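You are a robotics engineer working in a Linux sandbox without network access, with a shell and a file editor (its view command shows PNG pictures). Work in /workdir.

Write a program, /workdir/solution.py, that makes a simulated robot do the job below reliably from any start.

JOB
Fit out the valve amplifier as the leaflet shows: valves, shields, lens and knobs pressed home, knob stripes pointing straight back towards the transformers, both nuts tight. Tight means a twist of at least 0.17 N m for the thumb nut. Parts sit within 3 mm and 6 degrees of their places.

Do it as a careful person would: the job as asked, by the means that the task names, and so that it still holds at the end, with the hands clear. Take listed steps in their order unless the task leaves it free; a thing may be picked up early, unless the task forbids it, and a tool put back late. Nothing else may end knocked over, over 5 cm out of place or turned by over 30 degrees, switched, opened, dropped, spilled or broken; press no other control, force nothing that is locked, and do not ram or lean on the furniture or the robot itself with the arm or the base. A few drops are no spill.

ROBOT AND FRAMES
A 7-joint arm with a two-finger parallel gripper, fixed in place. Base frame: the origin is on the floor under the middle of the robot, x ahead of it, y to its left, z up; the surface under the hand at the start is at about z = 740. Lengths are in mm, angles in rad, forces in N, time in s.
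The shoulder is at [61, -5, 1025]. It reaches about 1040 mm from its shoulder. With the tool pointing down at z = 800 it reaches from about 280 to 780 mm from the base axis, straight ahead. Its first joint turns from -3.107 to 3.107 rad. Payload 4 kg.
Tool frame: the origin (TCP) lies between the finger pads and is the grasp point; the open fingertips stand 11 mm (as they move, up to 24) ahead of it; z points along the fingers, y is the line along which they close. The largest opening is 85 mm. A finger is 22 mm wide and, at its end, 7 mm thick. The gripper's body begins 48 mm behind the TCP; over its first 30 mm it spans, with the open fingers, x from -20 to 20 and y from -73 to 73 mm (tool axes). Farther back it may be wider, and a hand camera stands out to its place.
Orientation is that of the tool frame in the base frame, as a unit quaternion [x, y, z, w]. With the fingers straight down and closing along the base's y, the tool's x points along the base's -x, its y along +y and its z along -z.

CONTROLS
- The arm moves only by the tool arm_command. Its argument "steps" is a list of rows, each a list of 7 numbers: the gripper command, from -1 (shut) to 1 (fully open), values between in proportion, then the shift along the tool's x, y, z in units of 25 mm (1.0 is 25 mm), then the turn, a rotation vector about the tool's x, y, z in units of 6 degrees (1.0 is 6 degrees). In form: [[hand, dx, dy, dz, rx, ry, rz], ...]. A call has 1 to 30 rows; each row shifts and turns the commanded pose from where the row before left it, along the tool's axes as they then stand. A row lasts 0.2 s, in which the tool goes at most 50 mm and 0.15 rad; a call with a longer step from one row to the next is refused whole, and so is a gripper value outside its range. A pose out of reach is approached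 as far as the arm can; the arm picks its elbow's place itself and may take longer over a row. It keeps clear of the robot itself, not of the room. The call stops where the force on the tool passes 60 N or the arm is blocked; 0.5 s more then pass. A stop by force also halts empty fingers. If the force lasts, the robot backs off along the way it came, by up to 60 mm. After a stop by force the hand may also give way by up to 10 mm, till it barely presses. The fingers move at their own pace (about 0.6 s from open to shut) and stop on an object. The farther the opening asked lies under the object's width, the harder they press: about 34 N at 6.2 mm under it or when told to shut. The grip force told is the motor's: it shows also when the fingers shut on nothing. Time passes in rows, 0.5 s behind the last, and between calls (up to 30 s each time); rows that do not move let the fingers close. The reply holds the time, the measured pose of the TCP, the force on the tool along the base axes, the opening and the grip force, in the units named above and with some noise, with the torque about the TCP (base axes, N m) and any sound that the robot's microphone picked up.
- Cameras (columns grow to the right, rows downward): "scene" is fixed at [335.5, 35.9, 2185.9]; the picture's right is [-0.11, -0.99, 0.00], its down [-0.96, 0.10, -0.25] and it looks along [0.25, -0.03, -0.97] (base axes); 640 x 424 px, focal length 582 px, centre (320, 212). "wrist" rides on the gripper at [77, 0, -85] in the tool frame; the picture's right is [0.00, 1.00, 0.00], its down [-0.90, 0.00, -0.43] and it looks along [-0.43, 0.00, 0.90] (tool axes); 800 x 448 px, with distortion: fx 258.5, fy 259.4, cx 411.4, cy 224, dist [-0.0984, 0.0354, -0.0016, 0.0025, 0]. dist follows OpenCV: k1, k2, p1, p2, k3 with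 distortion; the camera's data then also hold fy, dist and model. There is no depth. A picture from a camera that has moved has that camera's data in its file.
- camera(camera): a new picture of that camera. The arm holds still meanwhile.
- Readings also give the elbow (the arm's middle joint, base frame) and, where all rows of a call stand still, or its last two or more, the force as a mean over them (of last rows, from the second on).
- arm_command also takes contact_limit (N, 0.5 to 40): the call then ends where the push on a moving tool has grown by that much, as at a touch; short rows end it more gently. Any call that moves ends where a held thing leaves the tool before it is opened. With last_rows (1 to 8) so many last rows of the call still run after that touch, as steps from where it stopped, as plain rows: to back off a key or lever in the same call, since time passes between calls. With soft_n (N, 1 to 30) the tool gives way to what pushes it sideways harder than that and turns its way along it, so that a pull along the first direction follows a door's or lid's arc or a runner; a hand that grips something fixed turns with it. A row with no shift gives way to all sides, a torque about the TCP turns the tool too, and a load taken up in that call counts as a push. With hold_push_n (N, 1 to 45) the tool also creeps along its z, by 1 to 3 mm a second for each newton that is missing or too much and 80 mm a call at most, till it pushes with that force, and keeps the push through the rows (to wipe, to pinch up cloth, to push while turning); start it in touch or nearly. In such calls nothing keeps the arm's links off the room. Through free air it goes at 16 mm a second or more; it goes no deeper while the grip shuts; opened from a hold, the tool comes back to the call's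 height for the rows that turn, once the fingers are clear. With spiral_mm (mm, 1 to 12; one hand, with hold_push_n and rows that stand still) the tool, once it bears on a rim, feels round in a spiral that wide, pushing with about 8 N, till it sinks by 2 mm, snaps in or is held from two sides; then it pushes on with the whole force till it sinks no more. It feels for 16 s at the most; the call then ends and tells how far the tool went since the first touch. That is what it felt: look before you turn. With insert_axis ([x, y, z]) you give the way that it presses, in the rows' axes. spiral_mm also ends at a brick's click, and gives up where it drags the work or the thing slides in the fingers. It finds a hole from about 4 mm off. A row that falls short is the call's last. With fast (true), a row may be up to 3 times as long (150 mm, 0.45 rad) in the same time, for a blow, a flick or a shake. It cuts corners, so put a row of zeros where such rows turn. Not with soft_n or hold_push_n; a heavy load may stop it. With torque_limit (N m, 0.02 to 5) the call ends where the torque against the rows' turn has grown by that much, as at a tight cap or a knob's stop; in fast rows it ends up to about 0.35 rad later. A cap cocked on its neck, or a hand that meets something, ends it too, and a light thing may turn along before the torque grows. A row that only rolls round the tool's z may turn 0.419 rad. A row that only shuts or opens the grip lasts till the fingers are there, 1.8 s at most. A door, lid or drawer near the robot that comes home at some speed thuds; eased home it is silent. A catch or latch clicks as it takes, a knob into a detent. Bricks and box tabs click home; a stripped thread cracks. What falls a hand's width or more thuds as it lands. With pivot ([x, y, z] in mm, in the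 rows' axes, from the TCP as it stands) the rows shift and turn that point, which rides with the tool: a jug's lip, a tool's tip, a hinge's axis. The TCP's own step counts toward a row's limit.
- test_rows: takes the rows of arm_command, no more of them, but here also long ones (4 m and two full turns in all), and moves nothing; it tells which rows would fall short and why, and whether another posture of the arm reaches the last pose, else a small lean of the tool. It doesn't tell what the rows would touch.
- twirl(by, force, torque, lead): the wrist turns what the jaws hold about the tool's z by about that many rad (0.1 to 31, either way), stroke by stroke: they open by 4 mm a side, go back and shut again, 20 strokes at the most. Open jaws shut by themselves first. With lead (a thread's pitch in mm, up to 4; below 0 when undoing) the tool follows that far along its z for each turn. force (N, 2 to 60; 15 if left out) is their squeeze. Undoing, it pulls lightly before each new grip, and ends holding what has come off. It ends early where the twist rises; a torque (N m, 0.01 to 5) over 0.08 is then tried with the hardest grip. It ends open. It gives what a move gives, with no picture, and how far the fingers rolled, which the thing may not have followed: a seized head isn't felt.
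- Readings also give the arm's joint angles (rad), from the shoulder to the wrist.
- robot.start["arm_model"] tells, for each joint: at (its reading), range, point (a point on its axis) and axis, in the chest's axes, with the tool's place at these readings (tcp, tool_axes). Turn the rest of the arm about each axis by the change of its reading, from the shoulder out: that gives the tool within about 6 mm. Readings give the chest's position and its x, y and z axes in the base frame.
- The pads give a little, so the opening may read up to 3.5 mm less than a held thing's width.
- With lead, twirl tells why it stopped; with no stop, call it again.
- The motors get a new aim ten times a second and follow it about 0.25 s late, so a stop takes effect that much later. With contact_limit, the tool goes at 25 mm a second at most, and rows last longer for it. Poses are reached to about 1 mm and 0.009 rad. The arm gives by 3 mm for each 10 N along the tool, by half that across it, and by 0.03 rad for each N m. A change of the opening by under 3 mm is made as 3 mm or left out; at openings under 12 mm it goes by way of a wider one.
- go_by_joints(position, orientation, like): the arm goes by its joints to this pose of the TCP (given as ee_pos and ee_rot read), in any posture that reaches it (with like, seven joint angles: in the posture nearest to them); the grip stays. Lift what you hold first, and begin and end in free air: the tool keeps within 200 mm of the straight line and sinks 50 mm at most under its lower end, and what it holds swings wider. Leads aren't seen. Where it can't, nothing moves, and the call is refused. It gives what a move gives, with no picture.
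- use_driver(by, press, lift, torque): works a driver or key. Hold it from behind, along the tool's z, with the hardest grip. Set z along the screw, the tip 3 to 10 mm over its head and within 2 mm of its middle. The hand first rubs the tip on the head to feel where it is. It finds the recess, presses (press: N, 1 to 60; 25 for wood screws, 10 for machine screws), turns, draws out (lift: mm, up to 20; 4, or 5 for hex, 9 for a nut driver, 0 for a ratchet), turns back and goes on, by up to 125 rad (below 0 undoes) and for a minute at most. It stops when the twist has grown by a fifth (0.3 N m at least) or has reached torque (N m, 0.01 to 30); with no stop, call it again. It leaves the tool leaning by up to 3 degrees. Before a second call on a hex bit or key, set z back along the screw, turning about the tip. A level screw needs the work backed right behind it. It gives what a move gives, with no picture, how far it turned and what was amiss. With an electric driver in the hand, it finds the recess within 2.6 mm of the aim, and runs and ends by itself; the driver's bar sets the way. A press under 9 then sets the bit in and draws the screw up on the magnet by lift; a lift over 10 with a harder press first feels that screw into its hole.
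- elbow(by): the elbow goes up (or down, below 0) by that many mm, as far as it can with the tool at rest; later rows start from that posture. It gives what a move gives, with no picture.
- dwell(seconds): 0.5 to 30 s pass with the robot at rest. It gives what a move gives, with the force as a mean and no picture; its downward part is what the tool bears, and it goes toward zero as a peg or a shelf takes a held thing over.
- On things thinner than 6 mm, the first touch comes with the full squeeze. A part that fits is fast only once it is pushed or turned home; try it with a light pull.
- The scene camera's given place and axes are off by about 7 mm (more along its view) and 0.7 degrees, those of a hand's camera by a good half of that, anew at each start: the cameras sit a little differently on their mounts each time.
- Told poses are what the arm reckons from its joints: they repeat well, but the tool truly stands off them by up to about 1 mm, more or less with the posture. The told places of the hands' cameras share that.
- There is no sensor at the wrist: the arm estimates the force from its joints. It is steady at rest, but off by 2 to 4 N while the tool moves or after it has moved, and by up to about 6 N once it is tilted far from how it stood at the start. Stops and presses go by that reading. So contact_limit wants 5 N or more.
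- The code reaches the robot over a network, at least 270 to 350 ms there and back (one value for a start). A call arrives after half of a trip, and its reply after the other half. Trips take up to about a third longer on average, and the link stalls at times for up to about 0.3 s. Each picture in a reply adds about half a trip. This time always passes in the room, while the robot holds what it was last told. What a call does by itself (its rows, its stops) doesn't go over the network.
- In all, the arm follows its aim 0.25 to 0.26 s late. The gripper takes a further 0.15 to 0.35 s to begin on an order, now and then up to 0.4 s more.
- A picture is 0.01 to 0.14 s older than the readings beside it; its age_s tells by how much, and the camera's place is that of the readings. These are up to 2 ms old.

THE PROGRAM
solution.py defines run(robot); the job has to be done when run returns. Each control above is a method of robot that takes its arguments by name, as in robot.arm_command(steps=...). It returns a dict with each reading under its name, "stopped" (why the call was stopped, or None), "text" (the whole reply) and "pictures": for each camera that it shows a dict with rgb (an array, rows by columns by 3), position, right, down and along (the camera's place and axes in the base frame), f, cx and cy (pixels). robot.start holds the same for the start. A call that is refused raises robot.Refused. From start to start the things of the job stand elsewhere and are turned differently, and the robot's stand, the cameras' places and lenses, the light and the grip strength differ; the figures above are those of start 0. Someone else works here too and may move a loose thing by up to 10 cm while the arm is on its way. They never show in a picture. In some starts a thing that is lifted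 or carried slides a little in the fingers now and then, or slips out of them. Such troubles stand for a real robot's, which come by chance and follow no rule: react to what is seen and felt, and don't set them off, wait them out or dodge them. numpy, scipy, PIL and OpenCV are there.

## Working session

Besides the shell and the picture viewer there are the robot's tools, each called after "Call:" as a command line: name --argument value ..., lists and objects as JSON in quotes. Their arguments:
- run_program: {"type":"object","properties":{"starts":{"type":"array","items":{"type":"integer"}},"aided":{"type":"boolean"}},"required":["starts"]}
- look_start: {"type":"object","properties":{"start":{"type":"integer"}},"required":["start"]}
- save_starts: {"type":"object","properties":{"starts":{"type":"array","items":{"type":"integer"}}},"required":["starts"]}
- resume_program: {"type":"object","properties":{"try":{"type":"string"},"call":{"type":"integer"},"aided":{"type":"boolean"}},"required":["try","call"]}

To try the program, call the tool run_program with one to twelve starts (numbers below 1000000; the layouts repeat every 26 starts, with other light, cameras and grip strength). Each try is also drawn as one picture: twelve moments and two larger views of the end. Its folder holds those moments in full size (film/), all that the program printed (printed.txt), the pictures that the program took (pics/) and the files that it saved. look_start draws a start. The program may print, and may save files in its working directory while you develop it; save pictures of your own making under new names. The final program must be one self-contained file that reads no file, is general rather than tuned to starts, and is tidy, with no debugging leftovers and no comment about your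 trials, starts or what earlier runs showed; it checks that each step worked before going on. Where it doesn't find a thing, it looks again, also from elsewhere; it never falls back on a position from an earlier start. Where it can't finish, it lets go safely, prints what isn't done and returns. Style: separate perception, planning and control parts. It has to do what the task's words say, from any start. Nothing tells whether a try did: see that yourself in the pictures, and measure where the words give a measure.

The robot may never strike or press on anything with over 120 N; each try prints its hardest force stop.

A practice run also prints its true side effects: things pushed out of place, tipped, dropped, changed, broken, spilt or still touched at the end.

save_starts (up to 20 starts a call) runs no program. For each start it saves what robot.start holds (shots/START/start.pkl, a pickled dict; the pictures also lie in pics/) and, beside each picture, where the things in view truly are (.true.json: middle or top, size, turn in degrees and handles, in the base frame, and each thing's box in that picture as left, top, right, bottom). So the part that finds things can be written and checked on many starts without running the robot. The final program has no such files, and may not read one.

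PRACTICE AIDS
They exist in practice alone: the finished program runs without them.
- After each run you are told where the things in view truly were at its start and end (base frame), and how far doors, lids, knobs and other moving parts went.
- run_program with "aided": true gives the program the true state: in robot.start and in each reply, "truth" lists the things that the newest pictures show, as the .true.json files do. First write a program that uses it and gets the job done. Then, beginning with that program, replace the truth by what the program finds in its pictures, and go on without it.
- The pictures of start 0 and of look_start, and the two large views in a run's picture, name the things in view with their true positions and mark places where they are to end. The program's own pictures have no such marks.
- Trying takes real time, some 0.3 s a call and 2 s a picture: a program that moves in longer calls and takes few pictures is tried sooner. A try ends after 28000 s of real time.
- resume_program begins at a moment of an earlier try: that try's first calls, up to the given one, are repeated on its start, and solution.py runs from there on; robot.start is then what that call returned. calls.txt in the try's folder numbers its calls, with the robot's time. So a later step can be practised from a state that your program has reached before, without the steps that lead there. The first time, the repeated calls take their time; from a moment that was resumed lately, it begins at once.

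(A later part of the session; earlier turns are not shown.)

```bash
cd /workdir && cat src/b3_room.py
```

```text
# ---- What else stands on the table ----


def find_rack(views, guess, span, spread):
    """The pose of the valve rack, found by its holes within a span and so many degrees of a guess; or None."""
    def rack_print(x, y):
        holes = np.any([np.hypot(x - a, y - b) < r for a, b, r in RACK_HOLES], axis=0)
        board = (np.abs(x) < RACK_SIZE[0] / 2) & (np.abs(y) < RACK_SIZE[1] / 2)
        return np.where(holes, -1, 0.25 * board), (np.abs(x) < 108) & (np.abs(y) < 63)

    def shade(view):
        light, redness, yellowness = cv2.split(view.tones())
        return [np.where((yellowness > -0.17) & (redness < 0.15), (light - yellowness).clip(-0.6, 0.2), 0)]

    pose = guess.at_height(TABLE_Z + RACK_SIZE[2])
    for span, step, yaws in ((span, 4.0, degrees_range(spread, 4)), (10, 1.0, degrees_range(4, 0.5))):
        image = mosaic(views, plane_grid(pose, span + 124, span + 124, step), shade)[0]
        score, pose = slide_and_turn(image + 0.01 * np.sin(np.indices(image.shape).sum(axis=0) * 2.0),
                                     pose, step, rack_print, 124, yaws)
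    return pose if score > 0.45 else None


def carve(views, amp, points):
    """Where on a level grid space may be filled: no view looks through it at bare wood or at the amplifier."""
    empty = np.zeros(points.shape[:2], bool)
    chassis = amp(loft_points([(z, -164, 164, -114, 114) for z in (0, -DECK_HEIGHT)], 20))
    for view in views:
        bare = cv2.erode((view.colours[:len(view.rgb)] > 128).astype(np.uint8), np.ones((3, 3)))
        view.cover(bare, chassis, 1)
        values, clear = view.flatten(bare, points)
        empty |= clear & (values > 0)
    return ~empty


def find_leaflet(views, amp):
    """The rough pose of the leaflet's lower edge, found as a wide thing behind the amplifier, or None."""
    def outline(x, y):
        return (y > 0) & (np.abs(x) < LEAFLET_SIZE[0] / 2), (np.abs(x) < 260) & (y > -40) & (y < 70)

    frame = Pose(turn(Z, bearing(amp.p) - math.pi / 2), [*amp.p[:2], RISER_Z + 6]) @ Pose(np.eye(3), 180 * Y)
    filled = carve(views, amp, plane_grid(frame, 560, 560, 5.0))
    score, pose = slide_and_turn(filled, frame, 5.0, outline, 280, degrees_range(50, 1))
    return pose.shifted(-6 * Z) if score > 0.6 else None


def fit_riser(views, leaflet):
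    """The pose of the riser under the leaflet, fitted to the edges of the shadow between its legs."""
    (half, drop), t = RISER_OPENING, np.linspace(0, 1, 30)[:, None]
    legs = [side * half * X - (drop + 3 + 60 * t) * Z for side in (-1, 1)]
    edges = np.vstack([(2 * t - 1) * (half - 9) * X - drop * Z, *legs])
    band = (edges + np.repeat([Z, -X, X], len(t), axis=0) * np.linspace(-4.5, 4.5, 6)[:, None, None]).reshape(-1, 3)
    lights = [np.log(cv2.GaussianBlur(view.rgb.mean(axis=2), (0, 0), 0.6) + 8) for view in views]

    def contrast(poses):
        points, total = np.array([pose(band) for pose in poses]), 0
        for view, light in zip(views, lights):
            values, clear = (layer.reshape(len(poses), 2, 3, -1) for layer in view.flatten(light, points))
            steps = np.diff(values.mean(axis=2), axis=1)[:, 0]
            total += np.sum(steps.clip(-0.4, 0.4) * clear.all(axis=(1, 2)), axis=1)
        return total

    poses = [leaflet @ Pose(turn(Z, yaw), [x, y, 0])
             for x in range(-28, 29, 4) for y in range(-21, 22, 3) for yaw in degrees_range(4.5, 1.5)]
    return climb(contrast, poses[contrast(poses).argmax()], [X, Y], [Z / half], (2, 2, 1))


def disc(radius):
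    return cv2.getStructuringElement(cv2.MORPH_ELLIPSE, (2 * round(radius) + 1,) * 2)


class HeightMap:
    """The height of the highest thing over each square millimetre round a centre."""

    HALF = 800

    def __init__(self, centre, heights=None):
        self.centre = centre
        self.heights = np.full((2 * self.HALF + 1,) * 2, TABLE_Z, np.float32) if heights is None else heights
        self.widened = {0: self.heights}

    def copy(self):
        return HeightMap(self.centre, self.heights.copy())

    def grid(self, z, step):
        return plane_grid(Pose(np.eye(3), [*self.centre[:2], z]), self.HALF, self.HALF, step)

    def cells(self, points):
        return tuple(np.clip(points[..., i] - (self.centre[i] - self.HALF - 0.5), 0, 2 * self.HALF).astype(np.int32)
                     for i in (1, 0))

    def at(self, points, margin=0):
        """The greatest height within a margin round each point."""
        if margin not in self.widened:
            known = max(m for m in self.widened if m < margin)
            kernel = disc(margin - known) if margin < 20 else np.ones((2 * (margin - known) + 1,) * 2, np.uint8)
            self.widened[margin] = cv2.dilate(self.widened[known], kernel)
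        return self.widened[margin][self.cells(points)]

    def footprint(self, points, margin=0):
        """The cells under the convex hull of some points, as a window of the map and a mask in it."""
        row, column = self.cells(points)
        top, left = max(row.min() - margin, 0), max(column.min() - margin, 0)
        window = self.heights[top:row.max() + margin + 1, left:column.max() + margin + 1]
        mask = np.zeros(window.shape, np.uint8)
        fill_hull(mask, np.column_stack([column - left, row - top]), 1)
        return window, cv2.dilate(mask, disc(margin)) > 0

    def erase(self, points, margin):
        window, mask = self.footprint(points, margin)
        window[mask] = TABLE_Z

    def add_block(self, pose, x, y, half_x, half_y, height):
        corners = pose([(x + i * half_x, y + j * half_y, height) for i in (-1, 1) for j in (-1, 1)])
        window, mask = self.footprint(corners)
        window[mask] = np.maximum(window[mask], corners[0, 2])

    def add_part(self, part):
        points = part.points(0.7)
        np.maximum.at(self.heights, self.cells(points), points[:, 2].astype(np.float32))

    def clear_sight(self, point, eye):
        """True if nothing taller than a lying part stands between a point and a camera."""
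        ray = point + np.outer(np.linspace(0, 1, 60), eye - point)
        ray = ray[ray[:, 2] > point[2] + 38]
        return bool(np.all(self.at(ray) < ray[:, 2]))


@dataclass
class Bench:
    """What is known of the things on the table."""

    amp: Pose
    leaflet: Pose
    riser: Pose
    rack: Pose = None
    guard_rest: Pose = None
    strangers: HeightMap = None                      # things that are no part of the job
    loose: list = field(default_factory=list)
    fitted: dict = field(default_factory=dict)       # by (kind, place)

    def seat(self, kind, place, yaw=0.0):
        return self.amp @ Pose(turn(Z, yaw), [*place, kind.seat])

    def missing(self):
        """The kind of each part whose whereabouts are not known."""
        known = [part.kind for part in [*self.loose, *self.fitted.values()]]
        return [kind for kind in LEAFLET_ORDER for _ in kind.places[known.count(kind):]]

    def on_table(self, points, margin=0):
        """True for points over the stretch of table that is worked on."""
        x, y, _ = np.moveaxis(self.riser.inverse()(points), -1, 0)
        return (np.abs(x) < 750 - margin) & (y > margin - BENCH_DEPTH) & (y < WALL_DEPTH - 7 - margin)

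    def believes(self, part):
        """True if a part shows well enough for where it is seen."""
        return part.score > (SURE if self.strangers and self.strangers.at(part.pose.p) > TABLE_Z else LIKELY)

    def screens(self):
        """The riser with the leaflet, and the amplifier, each as points on its outline."""
        width, depth, height = LEAFLET_SIZE
        return [self.riser(loft_points([(-20, -RISER_HALF_WIDTH, RISER_HALF_WIDTH, -10, WALL_DEPTH),
                                        (height, -width / 2, width / 2, depth - 10, depth)], 30)),
                self.amp(loft_points([(z, -160, 160, -110, 110) for z in (0, -20)], 30))]

    def supports(self):
        """A height map of what a part may lie on: the table and the rack, short of its rim."""
        supports = HeightMap(self.amp.p)
        if self.rack:
            supports.add_block(self.rack, 0, 0, RACK_SIZE[0] / 2 - 3, RACK_SIZE[1] / 2 - 3, 0)
        return supports

    def room(self, without=()):
        """A height map of all but the given parts."""
        room = self.strangers.copy() if self.strangers else HeightMap(self.amp.p)
        room.add_block(self.amp, 0, 0, 162, 112, 0)
        for places, half_x, half_y, height in DECK_BLOCKS:
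            for x, y in places:
                room.add_block(self.amp, x, y, half_x, half_y, height)
        width, depth, height = LEAFLET_SIZE
        for y in np.arange(-4, WALL_DEPTH, 4):
            room.add_block(self.leaflet, 0, y + 2, width / 2 + 3, 2, min((y + 8) / depth, 1) * height)
        room.add_block(self.riser, 0, WALL_DEPTH / 2, RISER_HALF_WIDTH, WALL_DEPTH / 2 + RISER_OVERHANG, 2)
        for x in range(-700, 701, 100):
            room.add_block(self.riser, x, WALL_DEPTH + 30, 50, 30, 800)
        if self.rack:
            room.add_block(self.rack, 0, 0, RACK_SIZE[0] / 2, RACK_SIZE[1] / 2, 0)
        for block in GUARD_REST_BLOCKS if self.guard_rest else ():
            room.add_block(self.guard_rest.at_height(TABLE_Z), *block)
        for part in [*self.loose, *self.fitted.values()]:
            if part not in without:
                room.add_part(part)
        return room


def map_strangers(views, bench, step=5.0):
    """A height map of whatever stands on the table and is none of the known things."""
    strangers = HeightMap(bench.amp.p)
    standing = bench.on_table(strangers.grid(TABLE_Z, step))
    heights = np.full(standing.shape, TABLE_Z, np.float32)
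    for z in np.arange(TABLE_Z + 8, RISER_Z, 10):
        standing &= carve(views, bench.amp, strangers.grid(z, step))
        heights[standing] = z + 12
    strangers.heights[:] = cv2.resize(heights, strangers.heights.shape, interpolation=cv2.INTER_NEAREST)
    strangers.erase(bench.amp(loft_points([(0, -162, 162, -112, 112)] * 2)), 14)
    for part in bench.loose:
        strangers.erase(part.points(4.0), 20)
    solid = cv2.morphologyEx(strangers.heights, cv2.MORPH_OPEN, np.ones((13, 13), np.uint8))
    return HeightMap(bench.amp.p, cv2.dilate(solid, disc(6)))


def leaning_in_rack(views, bench, room):
    """Rough poses of small valves that stand or lean in the rack's holes."""
    for x, y, _ in RACK_HOLES if bench.rack else ():
        hole = bench.rack([x, y, -4])
        near = best_views(hole, views, 3, room.clear_sight)
        poses = [Pose(R, hole + R[:, 2] * SMALL.top * 0.75)
                 for R in [np.eye(3)] + [turn(Z, yaw) @ turn(Y, 0.42) for yaw in degrees_range(165, 30)]]
        scores = [Likeness(SMALL, pose, near)([pose])[0] for pose in poses]
        if max(scores) > 0.35:
            yield poses[np.argmax(scores)]


def examine(part, views, bench):
    """A roughly known part as these views show it."""
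    if part.kind is GUARD:
        return examine_guard(part.pose, views, bench.guard_rest)
    if part.kind.lying and abs(part.spine[2]) > 0.6:
        return fit_part(part.kind, part.pose, views, free=True, rough=2.5)
    return examine_resting(part.kind, part.pose, views, bench.supports())


def find_parts(views, bench, wanted, centre, half):
    """The likeliest loose parts in a square round a centre, besides the known ones; wanted lists their kinds."""
    room, kinds, found = bench.room(), list(dict.fromkeys(wanted)), []

    def near(pose):
        return best_views(pose.p, views, 4, room.clear_sight)

    for kind, pose in propose(views, kinds, centre, half, bench.screens()):
        if bench.on_table(pose.p, -25) and room.at(pose.p) < TABLE_Z + DECK_HEIGHT - 5:
            found.append(examine(Part(kind, pose), near(pose), bench))
    if SMALL in kinds:
        found += [fit_part(SMALL, pose, near(pose), free=True) for pose in leaning_in_rack(views, bench, room)]
    chosen, wanted = [], list(wanted)
    for part in sorted(filter(bench.believes, found), key=lambda part: -part.score):
        if part.kind in wanted and not any(overlap(part, other) for other in chosen + bench.loose):
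            chosen.append(part)
            wanted.remove(part.kind)
    return chosen
```

```bash
cd /workdir && cat src/c1_kin.py src/c2_plan.py
```

```text
# ======================================================================================
# Planning
# ======================================================================================


def euler_zyz(R):
    """Both sets of (roll, bend, roll) angles of a stack of rotations."""
    first = np.arctan2(R[:, 1, 2], R[:, 0, 2])
    rest = turn(Z, -first) @ R
    bend = np.arctan2(rest[:, 0, 2], rest[:, 2, 2])
    last = np.arctan2(rest[:, 1, 0], rest[:, 1, 1])
    return (np.column_stack([first, bend, last]),
            np.column_stack([wrap(first + math.pi), -bend, wrap(last + math.pi)]))


class Kinematics:
    """The arm's postures, from the model that the robot gives of itself."""

    SWIVELS = np.radians(np.arange(-50, 51, 5.0))

    def __init__(self, start):
        model = start["arm_model"]
        chest = Pose(np.array(start["chest axes"]).T, start["chest position"])
        self.at = np.array(model["at"])
        self.low, self.high = np.array(model["range"]).T
        self.points = chest(model["point"])
        self.axes = unit(np.array(model["axis"]) @ chest.R.T)
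        tool_axes = np.array(model["tool_axes"]) @ chest.R.T
        self.tool = Pose(axes_from(tool_axes[2], tool_axes[0]), chest(model["tcp"]))
        (tcp,), (R,), (joints,), (axes,) = self.forward(np.zeros(7))
        self.shoulder = np.append(joints[0, :2], joints[1, 2])
        self.upper, self.fore, self.hand = np.diff([joints[1, 2], joints[3, 2], joints[5, 2], tcp[2]])
        self.root = axes_from(Z, np.cross(axes[1], Z))
        self.flange = self.root.T @ R
        self.reach = self.upper + self.fore - 6

    def forward(self, q):
        """Tool positions, tool rotations, joint points and joint axes for a stack of postures."""
        q = np.atleast_2d(q)
        R, shift = np.tile(np.eye(3), (len(q), 1, 1)), np.zeros((len(q), 3))
        joints, axes = [], []
        for j in range(7):
            joints.append(R @ self.points[j] + shift)
            axes.append(R @ self.axes[j])
            R = R @ turn(self.axes[j], q[:, j] - self.at[j])
            shift = joints[-1] - R @ self.points[j]
        return R @ self.tool.p + shift, R @ self.tool.R, np.stack(joints, 1), np.stack(axes, 1)

    def stretch(self, p, z):
        """Distance from the shoulder to the wrist for tool positions p and tool axes z."""
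        return np.linalg.norm(p - self.hand * z - self.shoulder, axis=-1)

    def postures(self, pose):
        """Postures that reach a pose, and how awkward each one is."""
        span = pose.p - self.hand * pose.axis - self.shoulder
        d = np.linalg.norm(span)
        if not 260 < d < self.reach:
            return np.zeros((0, 7)), np.zeros(0)
        up, side, along = axes_from(span, Z).T
        rise = math.acos((self.upper ** 2 + d ** 2 - self.fore ** 2) / (2 * self.upper * d))
        lean = np.outer(np.cos(self.SWIVELS), up) + np.outer(np.sin(self.SWIVELS), side)
        upper = math.cos(rise) * along + math.sin(rise) * lean
        hinge = unit(np.cross(upper, span))
        bend = math.acos((d ** 2 - self.upper ** 2 - self.fore ** 2) / (2 * self.upper * self.fore))
        frames = np.stack([np.cross(hinge, upper), hinge, upper], -1)
        one, other = euler_zyz(self.root.T @ frames)
        shoulder = np.where(np.abs(one[:, 2:]) < np.abs(other[:, 2:]), one, other) * [1, 1, -1]
        wrists = euler_zyz((frames @ turn(Y, bend)).transpose(0, 2, 1) @ pose.R @ self.flange.T)
        q = np.vstack([np.column_stack([shoulder, np.full(len(upper), bend), wrist * [-1, 1, -1]])
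                       for wrist in wrists])
        room = np.minimum(q - self.low, self.high - q)
        cost = (1.2 * np.tile(self.SWIVELS, 2) ** 2 + 0.3 * q[:, 2] ** 2 + 0.12 * q[:, 4] ** 2
                + 12 * np.sum(np.maximum(0.4 - room, 0) ** 2, axis=1) + 6 * np.maximum(q[:, 3] - 1.95, 0) ** 2
                + 8 * np.maximum(0.5 - q[:, 5], 0) ** 2 + 30 * np.maximum(0.15 - q[:, 1], 0) ** 2)
        allowed = (room.min(axis=1) > 0.1) & (q[:, 5] > -0.4)
        return q[allowed], cost[allowed]

    def posture(self, pose, near=None, keenness=1.0):
        """The best posture for a pose and its cost, or (None, inf)."""
        q, cost = self.postures(pose)
        if not len(q):
            return None, math.inf
        if near is not None:
            cost = cost + keenness * (0.15 * np.abs(q - near).max(axis=1) + 0.02 * np.abs(q - near).sum(axis=1))
        best = cost.argmin()
        return q[best], cost[best]



# ---- Room for the hand ----

TRAVEL_Z = 1000.0       # the TCP's height on the way between things
EASY_REACH = 712.0      # from the shoulder to the wrist, with some bend left in the elbow
LIFT = 30.0             # a hold is entered and left in a straight line over at least this far


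@functools.cache
def hand_points(opening):
    """Points on the fingertips, and on the rest of the hand."""
    pieces = finger_pieces(opening)
    return (both_sides(np.vstack([loft_points(piece, 3.7) for piece in pieces[:2]])).astype(np.float32),
            np.vstack([both_sides(loft_points(piece, 10)) for piece in pieces[2:]]
                      + [loft_points(piece, 13) for piece in HAND_PIECES + WRIST_PIECES]).astype(np.float32))


@functools.cache
def pad_corners(opening):
    return both_sides(loft_points(finger_pieces(opening)[0]))


def stays_over(room, poses, points, margin, gap):
    """For each pose, whether these points stay a gap over all that is within a margin."""
    R, p = np.array([pose.R for pose in poses], np.float32), np.array([pose.p for pose in poses], np.float32)
    points = points @ R.reshape(-1, 3, 3).transpose(0, 2, 1) + p.reshape(-1, 1, 3)
    return np.all(points[..., 2] >= room.at(points, margin) + gap, axis=1)


def hand_is_clear(room, poses, opening, roomy=False):
    tips, rest = hand_points(round(opening))
    clear = stays_over(room, poses, tips, 5 if roomy else 2, 1.4)
    clear[clear] = stays_over(room, list(itertools.compress(poses, clear)), rest, *((14, 9) if roomy else (8, 4)))
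    return clear


def way_out(tool):
    """The steepest way up along which the pads slide off what they held."""
    return unit(Z - tool.R[2, 1] * tool.R[:, 1])


def between(a, b, share):
    rotation = Rotation.from_matrix(b.R @ a.R.T).as_rotvec()
    return a.turned(rotation * share, a.p).shifted((b.p - a.p) * share)


# ---- Ways to hold a part ----

PAD_SPOTS = [(0, 4.5), (0, 8), (0, 13), (0, 19), (-7, 4.5), (7, 4.5)]      # across a pad, and back from its tip


@dataclass(eq=False)
class Hold:
    """Where the tool takes hold of a part or lets it go."""

    tool: Pose
    cost: float = 0.0
    opening: float = 0.0
    posture: np.ndarray = None
    way: list = None        # the poses that lead from it up to the travelling height

    def shifted(self, by):
        return replace(self, tool=self.tool.shifted(by), way=[pose.shifted(by) for pose in self.way])


def grip_frames(part):
    """Orientations of the tool whose fingers close across a part."""
    spine = part.spine
    level = unit(np.cross(Z, spine)) if abs(spine[2]) < 0.99 else part.pose.R[:, 1]
    for line in turn(spine, degrees_range(84, 7)) @ level:
        down = unit(line * line[2] - Z)
        for side, pitch in itertools.product((1, -1), degrees_range(67.5, 7.5) if abs(line[2]) < 0.6 else ()):
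            ahead = math.cos(pitch) * down + math.sin(pitch) * np.cross(line, down)
            yield np.column_stack([np.cross(side * line, ahead), side * line, ahead])


def pressing_cost(part, R, p):
    """The added cost of tool poses for pressing a part home; inf where the fingers would be in the way."""
    slant = angle_between(R[:, 2], -part.pose.axis)
    lowest = (p - part.pose.p) @ part.pose.axis + (pad_corners(part.kind.width) @ R.T @ part.pose.axis).min()
    return np.where((lowest > part.kind.sunk + 1.5) & (slant < 1.25), 1.2 * slant ** 2, math.inf)


def grip_options(part, frames, to_fit):
    """Holds that have a part well between the pads, whatever may stand in their way, the best first."""
    kind, spine, holds = part.kind, part.spine, []
    middle = part.pose.p + max(TABLE_Z + 6 - part.pose.p[2], 0) * Z      # a thin part on the table is taken by its top
    stretch = np.arange(kind.hold[0], kind.hold[1] + 0.1)
    tip, body = fingertip(kind.width), part.points(8.0)
    pad = pad_corners(kind.width + 8) + Z * (tip - fingertip(kind.width + 8))
    spots = np.array([(x, 0, tip - depth) for x, depth in PAD_SPOTS])
    for R in frames:
        p = (middle + np.outer(kind.anchors, spine)[:, None] - spots @ R.T).reshape(-1, 3)
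        up = way_out(Pose(R, p))
        p += np.outer(np.maximum(TABLE_Z + 2 - p[:, 2] - (pad @ R[2]).min(), 0) / up[2], up)
        x, _, z = np.moveaxis((middle + np.outer(stretch, spine) - p[:, None]) @ R, -1, 0)
        inside = np.minimum(PAD_WIDTH / 2 - np.abs(x), PAD_LENGTH / 2 - np.abs(z - tip + PAD_LENGTH / 2))
        length, firm = np.count_nonzero(inside > 0, axis=1), inside.max(axis=1)
        lever = np.abs((inside > 0) @ stretch) / np.maximum(length, 1) / (0.8 * np.ptp(stretch) + 10)
        costs = (25 / np.maximum(length, 1) + 5 / np.maximum(firm, 0.1) + lever + 12 * R[2, 1] ** 2
                 + 0.5 * angle_between(R[:, 2], -Z) ** 2 + 0.8 * angle_between(R @ CAMERA_ON_HAND.axis, -Z) ** 2
                 + (pressing_cost(part, R, p) if to_fit else 0))
        x, _, z = np.moveaxis((body - p[:, None]) @ R, -1, 0)
        good = (length >= 7) & (firm >= 2.5) & (costs < math.inf) & ~np.any((np.abs(x) < 34) & (z < -42), axis=1)
        distinct = {tuple(np.round(p[i] / 3)): i for i in np.argsort(-costs) if good[i]}
        holds += [Hold(Pose(R, p[i]), costs[i]) for i in distinct.values()]
    return sorted(holds, key=lambda hold: hold.cost)


@dataclass
class Transfer:
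    """A plan to take a part and to let it go elsewhere."""

    grip: Hold
    release: Hold
    load: Part              # the part in the tool frame

    @property
    def cost(self):
        return self.grip.cost + self.release.cost


@dataclass
class Shove:
    """A plan to move a part over the table with the fingertips, from behind it or pressing on its top."""

    start: Hold
    end: Hold
    on_top: bool
    outcome: Pose


def gaps_round(part, shifts, points):
    """For each shift of a part, how far these points lie from it, seen from above."""
    spine = part.spine[:2]
    offsets = points[:, :2] - (part.pose.p + shifts)[:, None, :2]
    along = np.clip(offsets @ spine, -part.kind.core, part.kind.core)
    return np.linalg.norm(offsets - along[..., None] * spine, axis=-1) - part.kind.radius


def lowest_spot(points):
    return points[points[:, 2] < points[:, 2].min() + 0.5].mean(axis=0)


@functools.cache
def shoving_frames(step):
    """Orientations of the tool for shoving, with headings so many degrees apart, each with a cost for its lean."""
    leans = [(0.0, 0.0, roll) for roll in degrees_range(172.5, 15)]
    leans += np.radians(list(itertools.product(range(0, 360, step), (15, 30, 45, 60), range(0, 360, 45)))).tolist()
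    return [(turn(Z, yaw) @ turn(Y, math.pi - lean) @ turn(Z, roll), lean ** 2 + 0.3 * abs(math.sin(2 * roll)) * lean)
            for yaw, lean, roll in leans]
```

```bash
cd /workdir && cat src/c3_planner.py src/c4_looks.py
```

```text
class Planner:
    """Chooses holds and ways for the hand."""

    def __init__(self, kin):
        self.kin = kin
        self.mishaps = []       # poses of the tool at which a hold went wrong

    def pulled_in(self, pose):
        """A pose moved towards the robot as far as is needed for easy reach."""
        wrist = pose.p - self.kin.hand * pose.axis - self.kin.shoulder
        excess = np.linalg.norm(wrist[:2]) - math.sqrt(EASY_REACH ** 2 - wrist[2] ** 2)
        return pose.shifted(-unit(wrist * [1, 1, 0]) * max(excess, 0))

    def ill_fame(self, tool):
        """The added cost of a hold that is much like some that went wrong."""
        return 1.5 * sum(np.linalg.norm(tool.p - pose.p) < 25 and np.trace(tool.R.T @ pose.R) > 2.9
                         for pose in self.mishaps)

    def trouble_at(self, point):
        """A measure of how hard it is to work at a point: by what went wrong there, and by its distance."""
        return (sum(np.linalg.norm(point - pose.p) < 70 for pose in self.mishaps) // 3
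                + np.linalg.norm(point - self.kin.shoulder) / 1000)

    def in_reach(self, holds, rise):
        """The holds from which the tool can rise so far, with a cost for working near the end of the reach."""
        p, z = (np.reshape(v, (-1, 3)) for v in ([h.tool.p for h in holds], [h.tool.axis for h in holds]))
        stretch = np.array([self.kin.stretch(p + up * Z, z) for up in (0, rise)])
        return [replace(hold, cost=hold.cost + max(most - 700, 0) / 25 + self.ill_fame(hold.tool))
                for hold, least, most in zip(holds, stretch.min(axis=0), stretch.max(axis=0))
                if least > 300 and most < self.kin.reach - 1]

    def forearm_is_clear(self, room, postures):
        joints = self.kin.forward(postures)[2]
        points = joints[:, 5, None] + np.linspace(0, 1, 8)[:, None] * (joints[:, 3] - joints[:, 5])[:, None]
        return bool(np.all(points[..., 2] - 55 > room.at(points, 40)))

    def usable(self, holds, width, room, near, spares=(14, 10, 6)):
        """The holds that have room for the hand, with their openings, postures and full costs, roughly best first."""
        for batch in itertools.batched(sorted(holds, key=lambda hold: hold.cost), 150):
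            found = []
            batch = list(itertools.compress(batch, hand_is_clear(room, [hold.tool for hold in batch], width)))
            for spare, roomy, cost in zip(spares, (True, False, False), (0, 0.6, 1.5)):
                clear = np.all([hand_is_clear(room, [hold.tool.shifted(way_out(hold.tool) * back) for hold in batch],
                                              width + spare, roomy) for back in (0, 12)], axis=0)
                for hold in itertools.compress(batch, clear):
                    posture, effort = self.kin.posture(hold.tool, near)
                    if posture is not None:
                        found.append(Hold(hold.tool, hold.cost + cost + effort, width + spare, posture))
                batch = list(itertools.compress(batch, ~clear))
            yield from sorted(found, key=lambda hold: hold.cost)

    def add_way(self, hold, room, rise, load=None):
        """Finds the way from a hold up to the travelling height; False if something is in it."""
        low = hold.tool.shifted(way_out(hold.tool) * rise)
        highest = [up for up in np.arange(0, TRAVEL_Z - low.p[2], 10)
                   if up == 0 or self.kin.stretch(low.p + up * Z, low.axis) < EASY_REACH + 10][-1]
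        straight = self.pulled_in(low.shifted((TRAVEL_Z - low.p[2]) * Z))
        backed = [self.pulled_in(straight.shifted(-back * unit(low.axis * [1, 1, 0]))) for back in (60, 120)]
        knees = [low.shifted(up * Z) for up in (highest, min(highest, 60), 0)]
        for knee, top in itertools.product(knees, [straight] + backed):
            poses = [between(a, b, share) for a, b in ((low, knee), (knee, top)) for share in np.linspace(0, 1, 14)]
            if (hand_is_clear(room, poses, hold.opening).all() and hand_is_clear(room, [top], FULL_OPENING, True)[0]
                    and (not load or stays_over(room, poses[15:], load.points(4.0), 2, 1).all())
                    and self.kin.posture(top)[0] is not None):
                hold.way = [low, knee, top]
                return self.forearm_is_clear(room, hold.posture)
        return False

    def grips(self, part, room, near, to_fit=False, like=None):
        """Usable holds of a part, roughly from the best on; with like, only those turned much like that pose."""
        frames = [R for R in grip_frames(part) if like is None or np.trace(R.T @ like.R) > 2.94]
        return self.usable(self.in_reach(grip_options(part, frames, to_fit), LIFT), part.kind.width, room, near)

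    def releases(self, load, targets, room, rise, near):
        """Usable holds that have a load at one of the target poses, the best first."""
        holds = [Hold(target @ load.pose.inverse()) for target in targets]
        return list(self.usable(self.in_reach(holds, rise), load.kind.width, room, near))

    def transfer(self, grips, targets, room, rise, breadth):
        """The cheapest transfer by one of the (hold, part) pairs to a pose that targets gives for its load, or None."""
        plans = []
        for count, (grip, part) in enumerate(grips):
            best = min((plan.cost for plan in plans), default=math.inf)
            if count > 40 * breadth or len(plans) > 3 * breadth or (count > 10 and grip.cost > best):
                break
            load = Part(part.kind, grip.tool.inverse() @ part.pose)
            releases = self.releases(load, targets(load), room, rise, grip.posture)
            if releases and self.add_way(grip, room, LIFT, load):
                plans += [Transfer(grip, release, load) for release in releases[:3]]
        plans.sort(key=lambda plan: plan.cost)
        return next((plan for plan in plans if self.add_way(plan.release, room, rise, plan.load)), None)

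    def fitting(self, bench, part, place, near, like=None):
        """A transfer of a part straight to its place, or None."""
        room = bench.room(without=[part, bench.fitted.get((SMALL, place))])
        seats = [bench.seat(part.kind, place, yaw) for yaw in part.kind.yaws]
        grips = ((grip, part) for grip in self.grips(part, room, near, True, like))
        return self.transfer(grips, lambda _: seats, room, part.kind.rise, 40)

    def screwing(self, bench, place, near):
        """The most upright hold from which the wrist can screw a nut down its stud, or None."""
        room, nut = bench.room(without=[bench.fitted.get((NUT, place))]), bench.seat(NUT, place).p
        outward = heading(bearing(nut - self.kin.shoulder))
        for lean in np.radians(np.arange(0, 20, 1.0)):
            z = outward * math.sin(lean) - Z * math.cos(lean)
            tip = nut + z * (NUT.top - 2 - 23 * math.sin(lean))
            frames = axes_from(z, outward) @ turn(Z, degrees_range(150, 30))
            holds = [Hold(Pose(R, tip - z * fingertip(NUT.width))) for R in frames]
            for hold in self.usable(self.in_reach(holds, 6), NUT.width, room, near, spares=(14, 14)):
                if self.add_way(hold, room, 16):
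                    return hold
        return None

    def free_spots(self, bench, room, count):
        """Spots in easy reach with the most bare table round them."""
        points = room.grid(TABLE_Z, 10.0)
        bare = (room.at(points, 8) < TABLE_Z + 1) & bench.on_table(points, 10)
        space = cv2.distanceTransform(bare.astype(np.uint8), cv2.DIST_L2, 5) * 10
        distance = np.linalg.norm((points - self.kin.shoulder)[..., :2], axis=-1)
        merit = (np.minimum(space, 110) - 0.3 * np.abs(distance - 480)
                 - 0.02 * np.linalg.norm(points - bench.amp.p, axis=-1))
        for _ in range(count):
            spot = points.reshape(-1, 3)[merit.argmax()]
            merit[np.linalg.norm(points - spot, axis=-1) < 120] = -np.inf
            yield spot

    def laying_down(self, load, spots, room, slope=0.0):
        """Poses in which a load may be laid down at these spots, with the fingers just clear of the table.

        A lying part has its top towards the robot, raised by a slope.
        """
        kind, poses = load.kind, []
        body, pads = surface(kind, 2.0)[0], load.pose.inverse()(pad_corners(kind.width))
        spin = Pose(turn(Y, -slope) @ turn(Z, -bearing(load.pose.R[2])) if kind.lying else np.eye(3), np.zeros(3))
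        for spot, offset in itertools.product(spots, degrees_range(90 if kind.lying else 165, 30)):
            pose = resting_pose(kind, *spot[:2], bearing(self.kin.shoulder - spot) + offset) @ spin
            lowest = pose(body)[:, 2].min()
            gap = np.clip(lowest - pose(pads)[:, 2].min() + 2.5, 1, 10)
            if room.at(pose(body), 8).max() < TABLE_Z + 1:
                poses.append(pose.shifted(Z * (TABLE_Z + gap - lowest)))
        return poses

    def putting_down(self, bench, load, near):
        """Holds that lay a load on a free spot, as flat as the grip allows."""
        room = bench.room()
        spots = list(self.free_spots(bench, room, 4))
        for slope in np.radians([0, 15, 30, 45, 60]):
            releases = self.releases(load, self.laying_down(load, spots, room, slope), room, LIFT, near)
            yield from itertools.islice((hold for hold in releases if self.add_way(hold, room, LIFT, load)), 3)

    def gathering_grips(self, part, room, full_room, near, like):
        """Wide holds, askew to a part or off its middle, that bring it into line as the fingers shut.

        Each comes with the part as it then lies.
        """
        sideways = unit(np.cross(Z, part.spine if part.kind.long else part.pose.p - self.kin.shoulder))
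        moves = [(skew, 0) for skew in (12, 24, 36, 45)] * part.kind.long
        moves += itertools.product((0, 12, -12) if part.kind.long else (0,), (10, 20))
        for sign, (skew, offset) in itertools.product((1, -1), moves):
            pose = part.pose.turned(Z * math.radians(sign * skew), part.pose.p).shifted(sign * offset * sideways)
            moved = Part(part.kind, pose)
            points = moved.points(4.0)
            if np.any(room.at(points) > points[:, 2] + 3):
                continue
            for grip in itertools.islice(self.grips(moved, room, near, like=like), 100):
                tools = [grip.tool.shifted(way_out(grip.tool) * back) for back in (0, 12)]
                swept = itertools.takewhile(lambda opening: hand_is_clear(room, tools, opening).all(),
                                            np.arange(grip.opening, FULL_OPENING, 5))
                opening = next((wider for opening, wider in itertools.pairwise(swept)
                                if hand_is_clear(full_room, tools, opening).all()), None)
                if opening:
                    yield replace(grip, opening=opening, cost=grip.cost + abs(skew) / 14 + offset / 8), moved

    def fetching(self, bench, part, near, like=None):
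        """A transfer of a part to where it is easy to take, or None."""
        room = bench.room(without=[part])
        spots = list(self.free_spots(bench, room, 2))

        def plan(grips):
            return self.transfer(grips, lambda load: self.laying_down(load, spots, room), room, LIFT, 10)

        plans = [plan((grip, part) for grip in self.grips(part, room, near, like=like))]
        if not plans[0] or plans[0].grip.cost > 7:
            grips = self.gathering_grips(part, room, bench.room(), near, like)
            plans.append(plan(sorted(grips, key=lambda grip: grip[0].cost)))
        return min(filter(None, plans), key=lambda plan: plan.cost, default=None)

    def useful_shifts(self, bench, part, room):
        """Shifts over the table that leave a part easier to take, as (gain, direction, length, on top)."""
        grid = plane_grid(Pose(np.eye(3), part.pose.p), 300, 300, 4.0).reshape(-1, 3)
        heights = np.where(bench.on_table(grid), room.at(grid) - TABLE_Z, 40)
        points, wanted = grid[heights > 3], 22 + 0.6 * heights[heights > 3].clip(0, 120)
        for offset in degrees_range(180, 15)[1:]:
            direction, lengths = heading(bearing(part.spine) + offset), np.arange(0, 151, 5.0)
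            shifts = np.outer(lengths, direction)
            gaps = gaps_round(part, shifts, points)
            far = np.linalg.norm((part.pose.p + shifts - self.kin.shoulder)[:, :2], axis=1)
            trouble = (np.maximum(wanted - gaps, 0).max(axis=1, initial=0) / 25
                       + np.maximum(30 - gaps.min(axis=1, initial=30), 0) / 25 + np.maximum(far - 650, 0) / 70)
            free = np.logical_and.accumulate(np.all(gaps > np.minimum(gaps[0], 3) - 3, axis=1))
            gains = np.where(free, trouble[0] - trouble - lengths / 300, 0)
            askew = abs(math.sin(2 * offset)) if part.kind.lying else 0
            for on_top, most in ((False, 150), (False, 50), (True, 15 if abs(math.sin(offset)) > 0.3 else 40)):
                best = gains[lengths <= most].argmax()
                if gains[best] > 0.1 and (part.kind.lying or not on_top):
                    yield gains[best] * (1 - 0.6 * askew) * (0.6 if on_top else 1), direction, lengths[best], on_top

    def holds_on_top(self, part, opening):
        """Holds with the shut fingers, or with one of the open ones, on top of a lying part."""
        pad, holds = loft_points(finger_pieces(opening)[0]), []
        pads = [pad, pad * [1, -1, 1]] if opening else [both_sides(pad)]
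        for (R, cost), corners, along in itertools.product(shoving_frames(5), pads, (0, -0.4, 0.4, -0.75, 0.75)):
            top = part.pose([0, 0, along * part.kind.top]) + part.kind.width / 2 * Z
            holds.append(Hold(Pose(R, top - lowest_spot(corners @ R.T)), cost + 2 * abs(along)))
        return self.in_reach(holds, LIFT)

    def holds_behind(self, part, direction, full_room):
        """Holds with the shut fingers low over the table, close behind a part."""
        holds, behind = [], []
        for R, cost in shoving_frames(15):
            height = TABLE_Z + (0.5 * part.kind.radius if part.kind.lying else 3)
            height -= lowest_spot(pad_corners(0.0) @ R.T)[2]
            nose = R[:, 2] * min((part.pose.p[2] - height) / R[2, 2], fingertip(0))
            holds.append(Hold(Pose(R, part.pose.p - nose).at_height(height), cost))
        holds = self.in_reach(holds, 0)
        for back in part.kind.radius + np.arange(10, 70, 4):
            tools = [hold.tool.shifted(-direction * back) for hold in holds]
            clear = hand_is_clear(full_room, tools, 0)
            behind += [Hold(tool.shifted(-2 * direction), hold.cost + back / 50)
                       for hold, tool in itertools.compress(zip(holds, tools), clear)]
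            holds = list(itertools.compress(holds, ~clear))
        return self.in_reach(behind, LIFT)

    def shoving(self, bench, part, near):
        """A shove that leaves a part easier to take, or None."""
        room, full_room = bench.room(without=[part]), bench.room()

        def best(holds, opening, room):
            return list(itertools.islice(self.usable(holds, opening, room, near, (0, 0)), 40))

        @functools.cache
        def starts_on_top():
            return [hold for opening in (0, 80) for hold in best(self.holds_on_top(part, opening), opening, room)]

        for _, direction, length, on_top in sorted(self.useful_shifts(bench, part, room), key=lambda way: -way[0]):
            starts = starts_on_top() if on_top else best(self.holds_behind(part, direction, full_room), 0, full_room)
            for start in starts:
                free = stays_over(full_room, [start.tool.shifted(direction * run) for run in range(50)],
                                  hand_points(0)[0], 0, 0)
                run = direction * (1.7 * length + 8 if on_top else length + free.argmin())
                path = [start.tool.shifted(run * share) for share in np.linspace(0, 1, 12)]
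                end = Hold(path[-1], 0.0, start.opening, self.kin.posture(path[-1], start.posture)[0])
                if ((on_top or not free.all()) and end.posture is not None
                        and hand_is_clear(room, path, start.opening).all()
                        and self.add_way(start, full_room, LIFT) and self.add_way(end, room, LIFT)):
                    return Shove(start, end, on_top, part.pose.shifted(direction * length))
        return None

    def poses_along(self, start, goal, count):
        """The tool's poses as the joints turn evenly from one posture to another."""
        p, R, _, _ = self.kin.forward(np.linspace(start, goal, count))
        return list(map(Pose, R, p))

    def swing_is_clear(self, start, goal, room, opening, load):
        """True if the arm keeps well away from everything on its way from one posture to another."""
        poses = self.poses_along(start, goal, 25)[1:-1]
        clouds = [*hand_points(round(opening))] + ([load.points(4.0)] if load else [])
        return (all(stays_over(room, poses, points, 14, 9).all() for points in clouds)
                and self.forearm_is_clear(room, np.linspace(start, goal, 25)[1:-1]))

    def route(self, start, goal, room, opening, load):
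        """Postures to swing through from one posture to another, each swing fairly straight; or None."""
        lean_back, bend = np.eye(7)[1], np.eye(7)[3]
        for back, folded in ((0, 0), (0.15, 0), (0.2, 0.3), (0.35, 0.3), (0.45, 0.6)):
            detour = folded * bend - back * lean_back
            stops = [start, *(np.linspace(start, goal, 7)[[1, 5]] + detour if back else []), goal]
            if all(self.swing_is_clear(a, b, room, opening, load) for a, b in itertools.pairwise(stops)):
                return [q for a, b in itertools.pairwise(stops) for q in self.straight_swings(a, b)]
        return None

    def straight_swings(self, start, goal):
        p = np.array([pose.p for pose in self.poses_along(start, goal, 9)])
        if np.linalg.norm(p - np.linspace(p[0], p[-1], 9), axis=1).max() < 110 and p[:, 2].min() > p[::8, 2].min() - 30:
            return [goal]
        middle = (start + goal) / 2
        return self.straight_swings(start, middle) + self.straight_swings(middle, goal)


# ---- Where to look from ----


def camera_pose(eye, look, up):
    """The tool's pose that has the hand camera at eye; up is where the top of its picture points."""
    return Pose(axes_from(look, np.cross(look, up)), eye) @ CAMERA_ON_HAND.inverse()


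def look_outward(angle, radius, height, tilt):
    outward = heading(angle)
    return camera_pose(outward * radius + height * Z, outward * tilt - Z, outward)


def overview_poses():
    """Poses from which to look for the amplifier, the likeliest first."""
    return [look_outward(math.radians(angle), 520, 1200, tilt)
            for tilt in (0.09, 0.3) for angle in (-15, 25, -55, 65, -95, 105)]


def overview_of(point):
    """A pose that shows a spot from high up, clear of the fingers."""
    outward = heading(bearing(point))
    eye = outward * np.clip(np.linalg.norm(point[:2]) - 60, 450, 600) + 1200 * Z
    return camera_pose(eye, point - 110 * outward - eye, outward)


def calibration_poses(amp, spin):
    """Poses that show the deck from all round."""
    outward = heading(bearing(amp.p))
    for roll, tilt in ((-100, 25), (-50, 10), (50, 10), (120, 20)):
        up, look = turn(Z, math.radians(roll) + spin) @ outward, unit(outward * math.tan(math.radians(tilt)) - Z)
        pose = camera_pose(amp.p - outward * 20 - up * 50 - look * 265, look, up)
        yield pose.shifted(max(950 - pose.p[2], 0) * Z)


def survey_poses(amp, spin):
    """Poses that show the whole table round the amplifier."""
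    rings = ((430, -0.05, (-36, 0, 36)), (570, 0, (45, 15, -15, -45)),
             (min(720, np.linalg.norm(amp.p[:2]) + 130), 0.2, (-42, -21, 0, 21, 42)))
    near_edge = [heading(bearing(amp.p) + spin + angle) for angle in (0.4, -0.4)]
    return ([camera_pose(380 * outward + 1080 * Z, -Z, np.cross(Z, outward)) for outward in near_edge]
            + [look_outward(bearing(amp.p) + math.radians(angle) + spin, radius, 1080, tilt)
               for radius, tilt, angles in rings for angle in angles])


def poses_over(point):
    """Poses that show a spot on the table from above, from three sides."""
    for side, back in ((0, 0), (-0.17, 60), (0.17, 60)):
        eye = heading(bearing(point) + side) * np.clip(np.linalg.norm(point[:2]) - back, 430, 760) + 1080 * Z
        yield camera_pose(eye, point - eye, heading(bearing(point)))


def stand_off(hold, height):
    """The way from the travelling height down to where the tool is this far over a hold, and the rest of it."""
    way = [hold.tool, *hold.way]
    i = next(i for i, pose in enumerate(way) if pose.p[2] > hold.tool.p[2] + height)
    stop = between(way[i - 1], way[i], (hold.tool.p[2] + height - way[i - 1].p[2]) / (way[i].p[2] - way[i - 1].p[2]))
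    return way[:i - 1:-1] + [stop]


def probing_lines(tool, kind):
    """A pose of the tool over a part's place, and then others ever farther round it.

    The pads centre a part between them, so the poses spread less that way.
    """
    across = unit(tool.R[:, 1] * [1, 1, 0])
    spots = [(i + j % 2 / 2, 0.8 * j) for i in range(-4, 5) for j in range(-2, 3)]
    spots.sort(key=lambda spot: math.hypot(spot[0], 1.3 * spot[1]))
    return [tool.shifted(kind.play * (x * np.cross(across, Z) + y * across)) for x, y in spots[:kind.tries]]
```

```bash
cd /workdir && cat src/d_control.py; sed -n 1,215p src/e_job.py
```

```text
# ======================================================================================
# Control
# ======================================================================================


class Arm:
    """Sends moves to the robot and keeps its latest readings."""

    def __init__(self, robot):
        self.robot = robot
        self.opening = FULL_OPENING
        self.sounds = ""
        self.note(robot.start)

    def note(self, reply):
        """Keeps a reply's readings; False if its call was stopped."""
        self.pose = Pose(Rotation.from_quat(reply["ee_rot"]).as_matrix(), reply["ee_pos"])
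        self.joints = np.array(reply["joint angles"])
        self.gap, self.force = reply["finger_gap"], np.array(reply["wrist_force"])
        self.text = reply.get("text", "")
        self.sounds += "".join(line for line in self.text.splitlines() if line.startswith("heard"))
        return not reply.get("stopped")

    def row(self, shift=(0, 0, 0), rotation=(0, 0, 0)):
        return [self.opening / FULL_OPENING * 2 - 1, *(float(v) / 25 for v in shift),
                *(math.degrees(v) / 6 for v in rotation)]

    def rows(self, start, goal, step):
        rotation = Rotation.from_matrix(start.R.T @ goal.R).as_rotvec()
        shift = goal.p - start.p
        count = math.ceil(max(np.linalg.norm(shift) / step, np.linalg.norm(rotation) / 0.12, 1))
        frames = start.R @ Rotation.from_rotvec(np.outer(np.arange(count) / count, rotation)).as_matrix()
        return [self.row(R.T @ shift / count, rotation / count) for R in frames]

    def run_rows(self, rows, **options):
        return all(self.note(self.robot.arm_command(steps=rows[first:first + 30], **options))
                   for first in range(0, len(rows), 30))

    def follow(self, poses, step=25.0, **options):
        """Moves in straight lines through some poses; False if the move was stopped."""
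        legs = itertools.pairwise([self.pose, *poses])
        return self.run_rows([row for start, goal in legs for row in self.rows(start, goal, step)], **options)

    def settle(self, goal):
        """Takes out what is left between the tool and a pose that it has all but reached."""
        if np.linalg.norm(goal.p - self.pose.p) > 0.5 or np.trace(goal.R.T @ self.pose.R) < 3 - 0.005 ** 2:
            self.follow([goal], 10.0)

    def feel_to(self, goal, limit=8.0):
        """Moves slowly to a pose; False if the tool touched something first."""
        return self.follow([goal], 4.0, contact_limit=limit)

    def swing(self, way, posture):
        """Goes by the joints to the last of some poses, or through them all if that is refused; False if stopped."""
        try:
            return self.note(self.robot.go_by_joints(position=way[-1].p.tolist(), like=posture.tolist(),
                                                     orientation=Rotation.from_matrix(way[-1].R).as_quat().tolist()))
        except self.robot.Refused:
            self.say("  refused", self.joints.round(1), posture.round(1))
            return self.follow(way)

    def set_opening(self, opening):
        if opening != self.opening:
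            self.opening = float(opening)
            self.run_rows([self.row()])

    def holds(self, kind):
        return kind.width - 4.5 < self.gap < kind.width + 2.5

    @property
    def snapped(self):
        return "snap" in self.sounds

    def press_down(self, line, unloaded, least, most, floor):
        """Pushes the held part down a line, harder as it yields, till it snaps home; then eases off.

        The arm bends under a push, so each short step also steers the tool back to the line.
        """
        aim, touch = self.pose, self.pose.p[2]
        for _ in range(16):
            step = line.at_height(self.pose.p[2] - 3)
            aim = aim @ self.pose.inverse() @ step
            if not self.follow([step]):
                return
            enough = min(least + 8 * (touch - self.pose.p[2]), most)
            if self.snapped or self.force[2] - unloaded > enough or self.pose.p[2] < floor:
                break
        self.say("   push", round(self.force[2] - unloaded), round(touch - self.pose.p[2], 1))
        self.run_rows(self.rows(aim, self.pose, 25.0))

    def spiral_in(self, width, force):
        """Feels round on a rim for the hole, and presses the held part into it."""
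        self.run_rows([self.row()] * 2, hold_push_n=force, spiral_mm=width, insert_axis=(-Z @ self.pose.R).tolist())

    def twist(self, angle, about):
        """Turns the held part about the upright through a point."""
        pivot = self.pose.inverse()(about).tolist()
        self.run_rows([self.row(rotation=Z @ self.pose.R * angle / 4)] * 4, pivot=pivot)

    def drag(self, by, force=5.0):
        """Moves level while pressing down."""
        self.follow([self.pose.shifted(by)], 4.0, hold_push_n=force, insert_axis=(-Z @ self.pose.R).tolist())

    def screw_down(self, angle, torque, pitch):
        """Turns a nut clockwise by about this angle, and ends open; True if the twist rose to the torque."""
        self.note(self.robot.twirl(by=angle, force=15, torque=torque, lead=pitch))
        self.opening = self.gap
        return "rose to the torque" in self.text

    def picture(self):
        return self.robot.camera(camera="wrist")["pictures"]["wrist"]


# ======================================================================================
# The job
# ======================================================================================

ATTEMPTS = 14               # for each place
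TIGHT = 0.25                # N m
THREAD_PITCH = 1.0
LIGHT_PUSH, TRIAL_PUSH, SPIRAL_PUSH, FULL_PUSH = 8.0, 12.0, 28.0, 36.0
MOST_SLIDE = 12.0           # how far a part may give way in the fingers while it is pressed


class Unfinished(Exception):
    """The job cannot go on."""


class Job:
    def __init__(self, robot):
        self.arm = Arm(robot)
        self.planner = Planner(Kinematics(robot.start))
        self.correction = np.zeros(6)
        self.bench = None
        self.load = None            # the held part, in the tool frame
        self.fetched = set()        # parts that were laid on a free spot
        self.to_do = [kind for kind in LEAFLET_ORDER for _ in kind.places]

    def say(self, *words):
        print(*words)

    # ---- Getting about and looking ----

    def room(self):
        return self.bench.room() if self.bench else HeightMap(np.zeros(3))

    def travel(self, pose, near=None):
        """Swings through free air to a pose; False if there is no way."""
        kin, arm, room = self.planner.kin, self.arm, self.room()
        goal, _ = kin.posture(pose, *((arm.joints, 1.0) if near is None else (near, 5.0)))
        if goal is None or not hand_is_clear(room, [pose], arm.gap, roomy=True)[0]:
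            return False
        if np.linalg.norm(pose.p - arm.pose.p) < 60 and np.abs(goal - arm.joints).max() < 0.3:
            return arm.follow([pose])
        route = self.planner.route(arm.joints, goal, room, arm.gap, self.load)
        if not route:
            self.say("  no route", arm.joints.round(1), goal.round(1))
        for posture in route or ():
            way = self.planner.poses_along(arm.joints, posture, 12)[1:]
            way[-1] = pose if posture is goal else way[-1]
            if not arm.swing(way, posture):
                return False
        return bool(route) and np.linalg.norm(pose.p - arm.pose.p) < 8

    def go_over(self, hold):
        return self.travel(hold.way[-1], hold.posture)

    def shoot(self):
        return View(self.arm.picture(), self.arm.gap, self.correction)

    def look_from(self, poses):
        self.arm.set_opening(FULL_OPENING)
        return [self.shoot() for pose in poses if self.travel(self.planner.pulled_in(pose))]

    def sight_amplifier(self, pose):
        """The amplifier's rough pose, or None, and the view of it; a doubtful match gets a second look."""
        score, rough, views = 0.0, None, self.look_from([pose])
        if views:
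            score, rough = find_amplifier(views[0])
        if 0.45 < score < 0.65 and 300 < np.linalg.norm(rough.p[:2]) < 950:
            views = self.look_from([overview_of(rough.p)]) or views
            score, rough = find_amplifier(views[0])
        return rough if score > 0.56 else None, views

    def find_bench(self):
        """Finds the amplifier and what stands round it, and learns how the camera is mounted."""
        for attempt, pose in enumerate(overview_poses()):
            rough, views = self.sight_amplifier(pose)
            if not rough:
                continue
            views += self.look_from([*calibration_poses(rough, 0.3 * attempt), *survey_poses(rough, 0.03 * attempt)])
            amp, correction = calibrate(views, rough) or (None, None)
            leaflet = amp and find_leaflet(views, amp)
            if leaflet:
                self.correction = correction
                self.bench = Bench(amp, leaflet, fit_riser(views, leaflet), find_rack(views, amp, 560, 178))
                self.note_parts(views, amp.p, 640)
                self.bench.strangers = map_strangers(views, self.bench)
                return
        raise Unfinished("the amplifier and its leaflet were not found")

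    def note_parts(self, views, centre, half):
        """Looks anew for the loose parts round a centre."""
        bench = self.bench
        bench.loose = [part for part in bench.loose if np.abs(part.pose.p - centre)[:2].max() > half - 60]
        bench.loose += find_parts(views, bench, bench.missing(), centre, half)
        bench.guard_rest = bench.guard_rest or next((part.pose for part in bench.loose if part.kind is GUARD), None)

    def look_round(self, point):
        views, rack = self.look_from(poses_over(point)), self.bench.rack
        if views and rack and np.linalg.norm(rack.p - point) < 200:
            self.bench.rack = find_rack(views, rack, 40, 16) or rack
        self.note_parts(views, point, 200)

    def search(self, attempt):
        views = self.look_from(survey_poses(self.bench.amp, 0.13 * (attempt % 3 - 1)))
        self.note_parts(views, self.bench.amp.p, 760)

    # ---- Taking a part ----

    def back_out(self, hold):
        """Goes from where the tool is, at or near a hold, up the hold's way."""
        low = self.arm.pose.shifted(way_out(hold.tool) * max(hold.way[0].p[2] - self.arm.pose.p[2], 0))
        self.arm.follow([low], 10.0)
        self.arm.follow([pose for pose in hold.way[1:] if pose.p[2] > low.p[2] or pose is hold.way[-1]])

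    def look_closely(self, part, hold):
        """Goes most of the way to a hold and notes where the part lies; False if it is not about where it was."""
        arm = self.arm
        arm.set_opening(FULL_OPENING)
        if not self.go_over(hold):
            self.planner.mishaps.append(hold.tool)
            return False
        views, way = [self.shoot()], stand_off(hold, 65)
        if not hand_is_clear(self.room(), way, FULL_OPENING, roomy=True).all():
            arm.set_opening(hold.opening)
        if not arm.follow(way[1:]):
            self.planner.mishaps.append(hold.tool)
            self.back_out(hold)
            return False
        seen = examine(part, views + [self.shoot()], self.bench)
        moved = np.linalg.norm(seen.pose.p - part.pose.p)
        self.say(f"  seen {seen.score:.2f} moved {moved:.1f} {math.degrees(angle_between(seen.pose.axis, part.pose.axis)):.0f}")
        if self.bench.believes(seen) and moved < 12:
            part.pose, part.score = seen.pose, seen.score
            return True
        self.planner.mishaps.append(hold.tool)
        self.back_out(hold)
        self.look_round(part.pose.p)
        return False

    def enter(self, hold):
        """Goes from over a hold into it; False if something is in the way."""
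        arm = self.arm
        arm.set_opening(hold.opening)
        if not arm.follow([pose for pose in hold.way[1:2] if pose.p[2] < arm.pose.p[2]] + hold.way[:1], 12.0):
            return False
        arm.settle(hold.way[0])
        return arm.feel_to(hold.tool)

    def take(self, part, plan, replan):
        """Picks a part up; gives the plan as fitted to a close look, or None."""
        if not self.look_closely(part, plan.grip):
            return None
        arm, rough, plan = self.arm, plan, replan(plan.grip.tool)
        if not plan or plan.cost > rough.cost + 2.5:
            self.say("  plan lost")
            self.planner.mishaps.append(rough.grip.tool)
            self.back_out(rough.grip)
            return None
        if self.enter(plan.grip):
            tool = arm.pose
            arm.set_opening(0)
            self.say(f"  gap {arm.gap - part.kind.width:.1f} off", (tool.p - plan.grip.tool.p).round(1))
            if arm.holds(part.kind):
                self.bench.loose.remove(part)
                self.load = plan.load
            else:
                arm.set_opening(plan.grip.opening)
        else:
            self.say("  touched", (arm.pose.p - plan.grip.tool.p).round(1))
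        if not self.load:
            self.planner.mishaps.append(plan.grip.tool)
        self.back_out(plan.grip)
        if self.still_holding():
            return plan
        self.look_round(part.pose.p)
        return None

    def still_holding(self):
        if self.load and not self.arm.holds(self.load.kind):
            self.say("  lost", self.arm.gap, self.arm.pose.p.round())
            self.load = None
        return self.load is not None

    # ---- Moving a part to where it is easier to take ----

    def lay_down(self, release):
        """Lays the held part on the table; True if it was let go there."""
        arm = self.arm
        if not self.go_over(release) or not self.still_holding():
            return False
        lowered = arm.follow(release.way[1::-1])
        if lowered:
            arm.feel_to(release.tool.shifted(-2 * Z), 5)
            self.say("  laid", (arm.pose.p - release.tool.p).round(1))
        laid = self.still_holding() and lowered
        if laid:
            part = Part(self.load.kind, release.tool @ self.load.pose)
            part.pose, self.load = come_to_rest(part, self.bench.supports()), None
            arm.set_opening(release.opening)
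            self.bench.loose.append(part)
            self.fetched.add(part)
        self.back_out(release)
        return laid

    def put_away_load(self):
        """Lays the held part, if there is one, on a free spot."""
        releases = self.planner.putting_down(self.bench, self.load, self.arm.joints) if self.still_holding() else ()
        for release in releases:
            if self.lay_down(release):
                self.look_round(release.tool.p)
            if not self.still_holding():
                break
        if self.load:
            raise Unfinished("there is no room to lay a part down")
```

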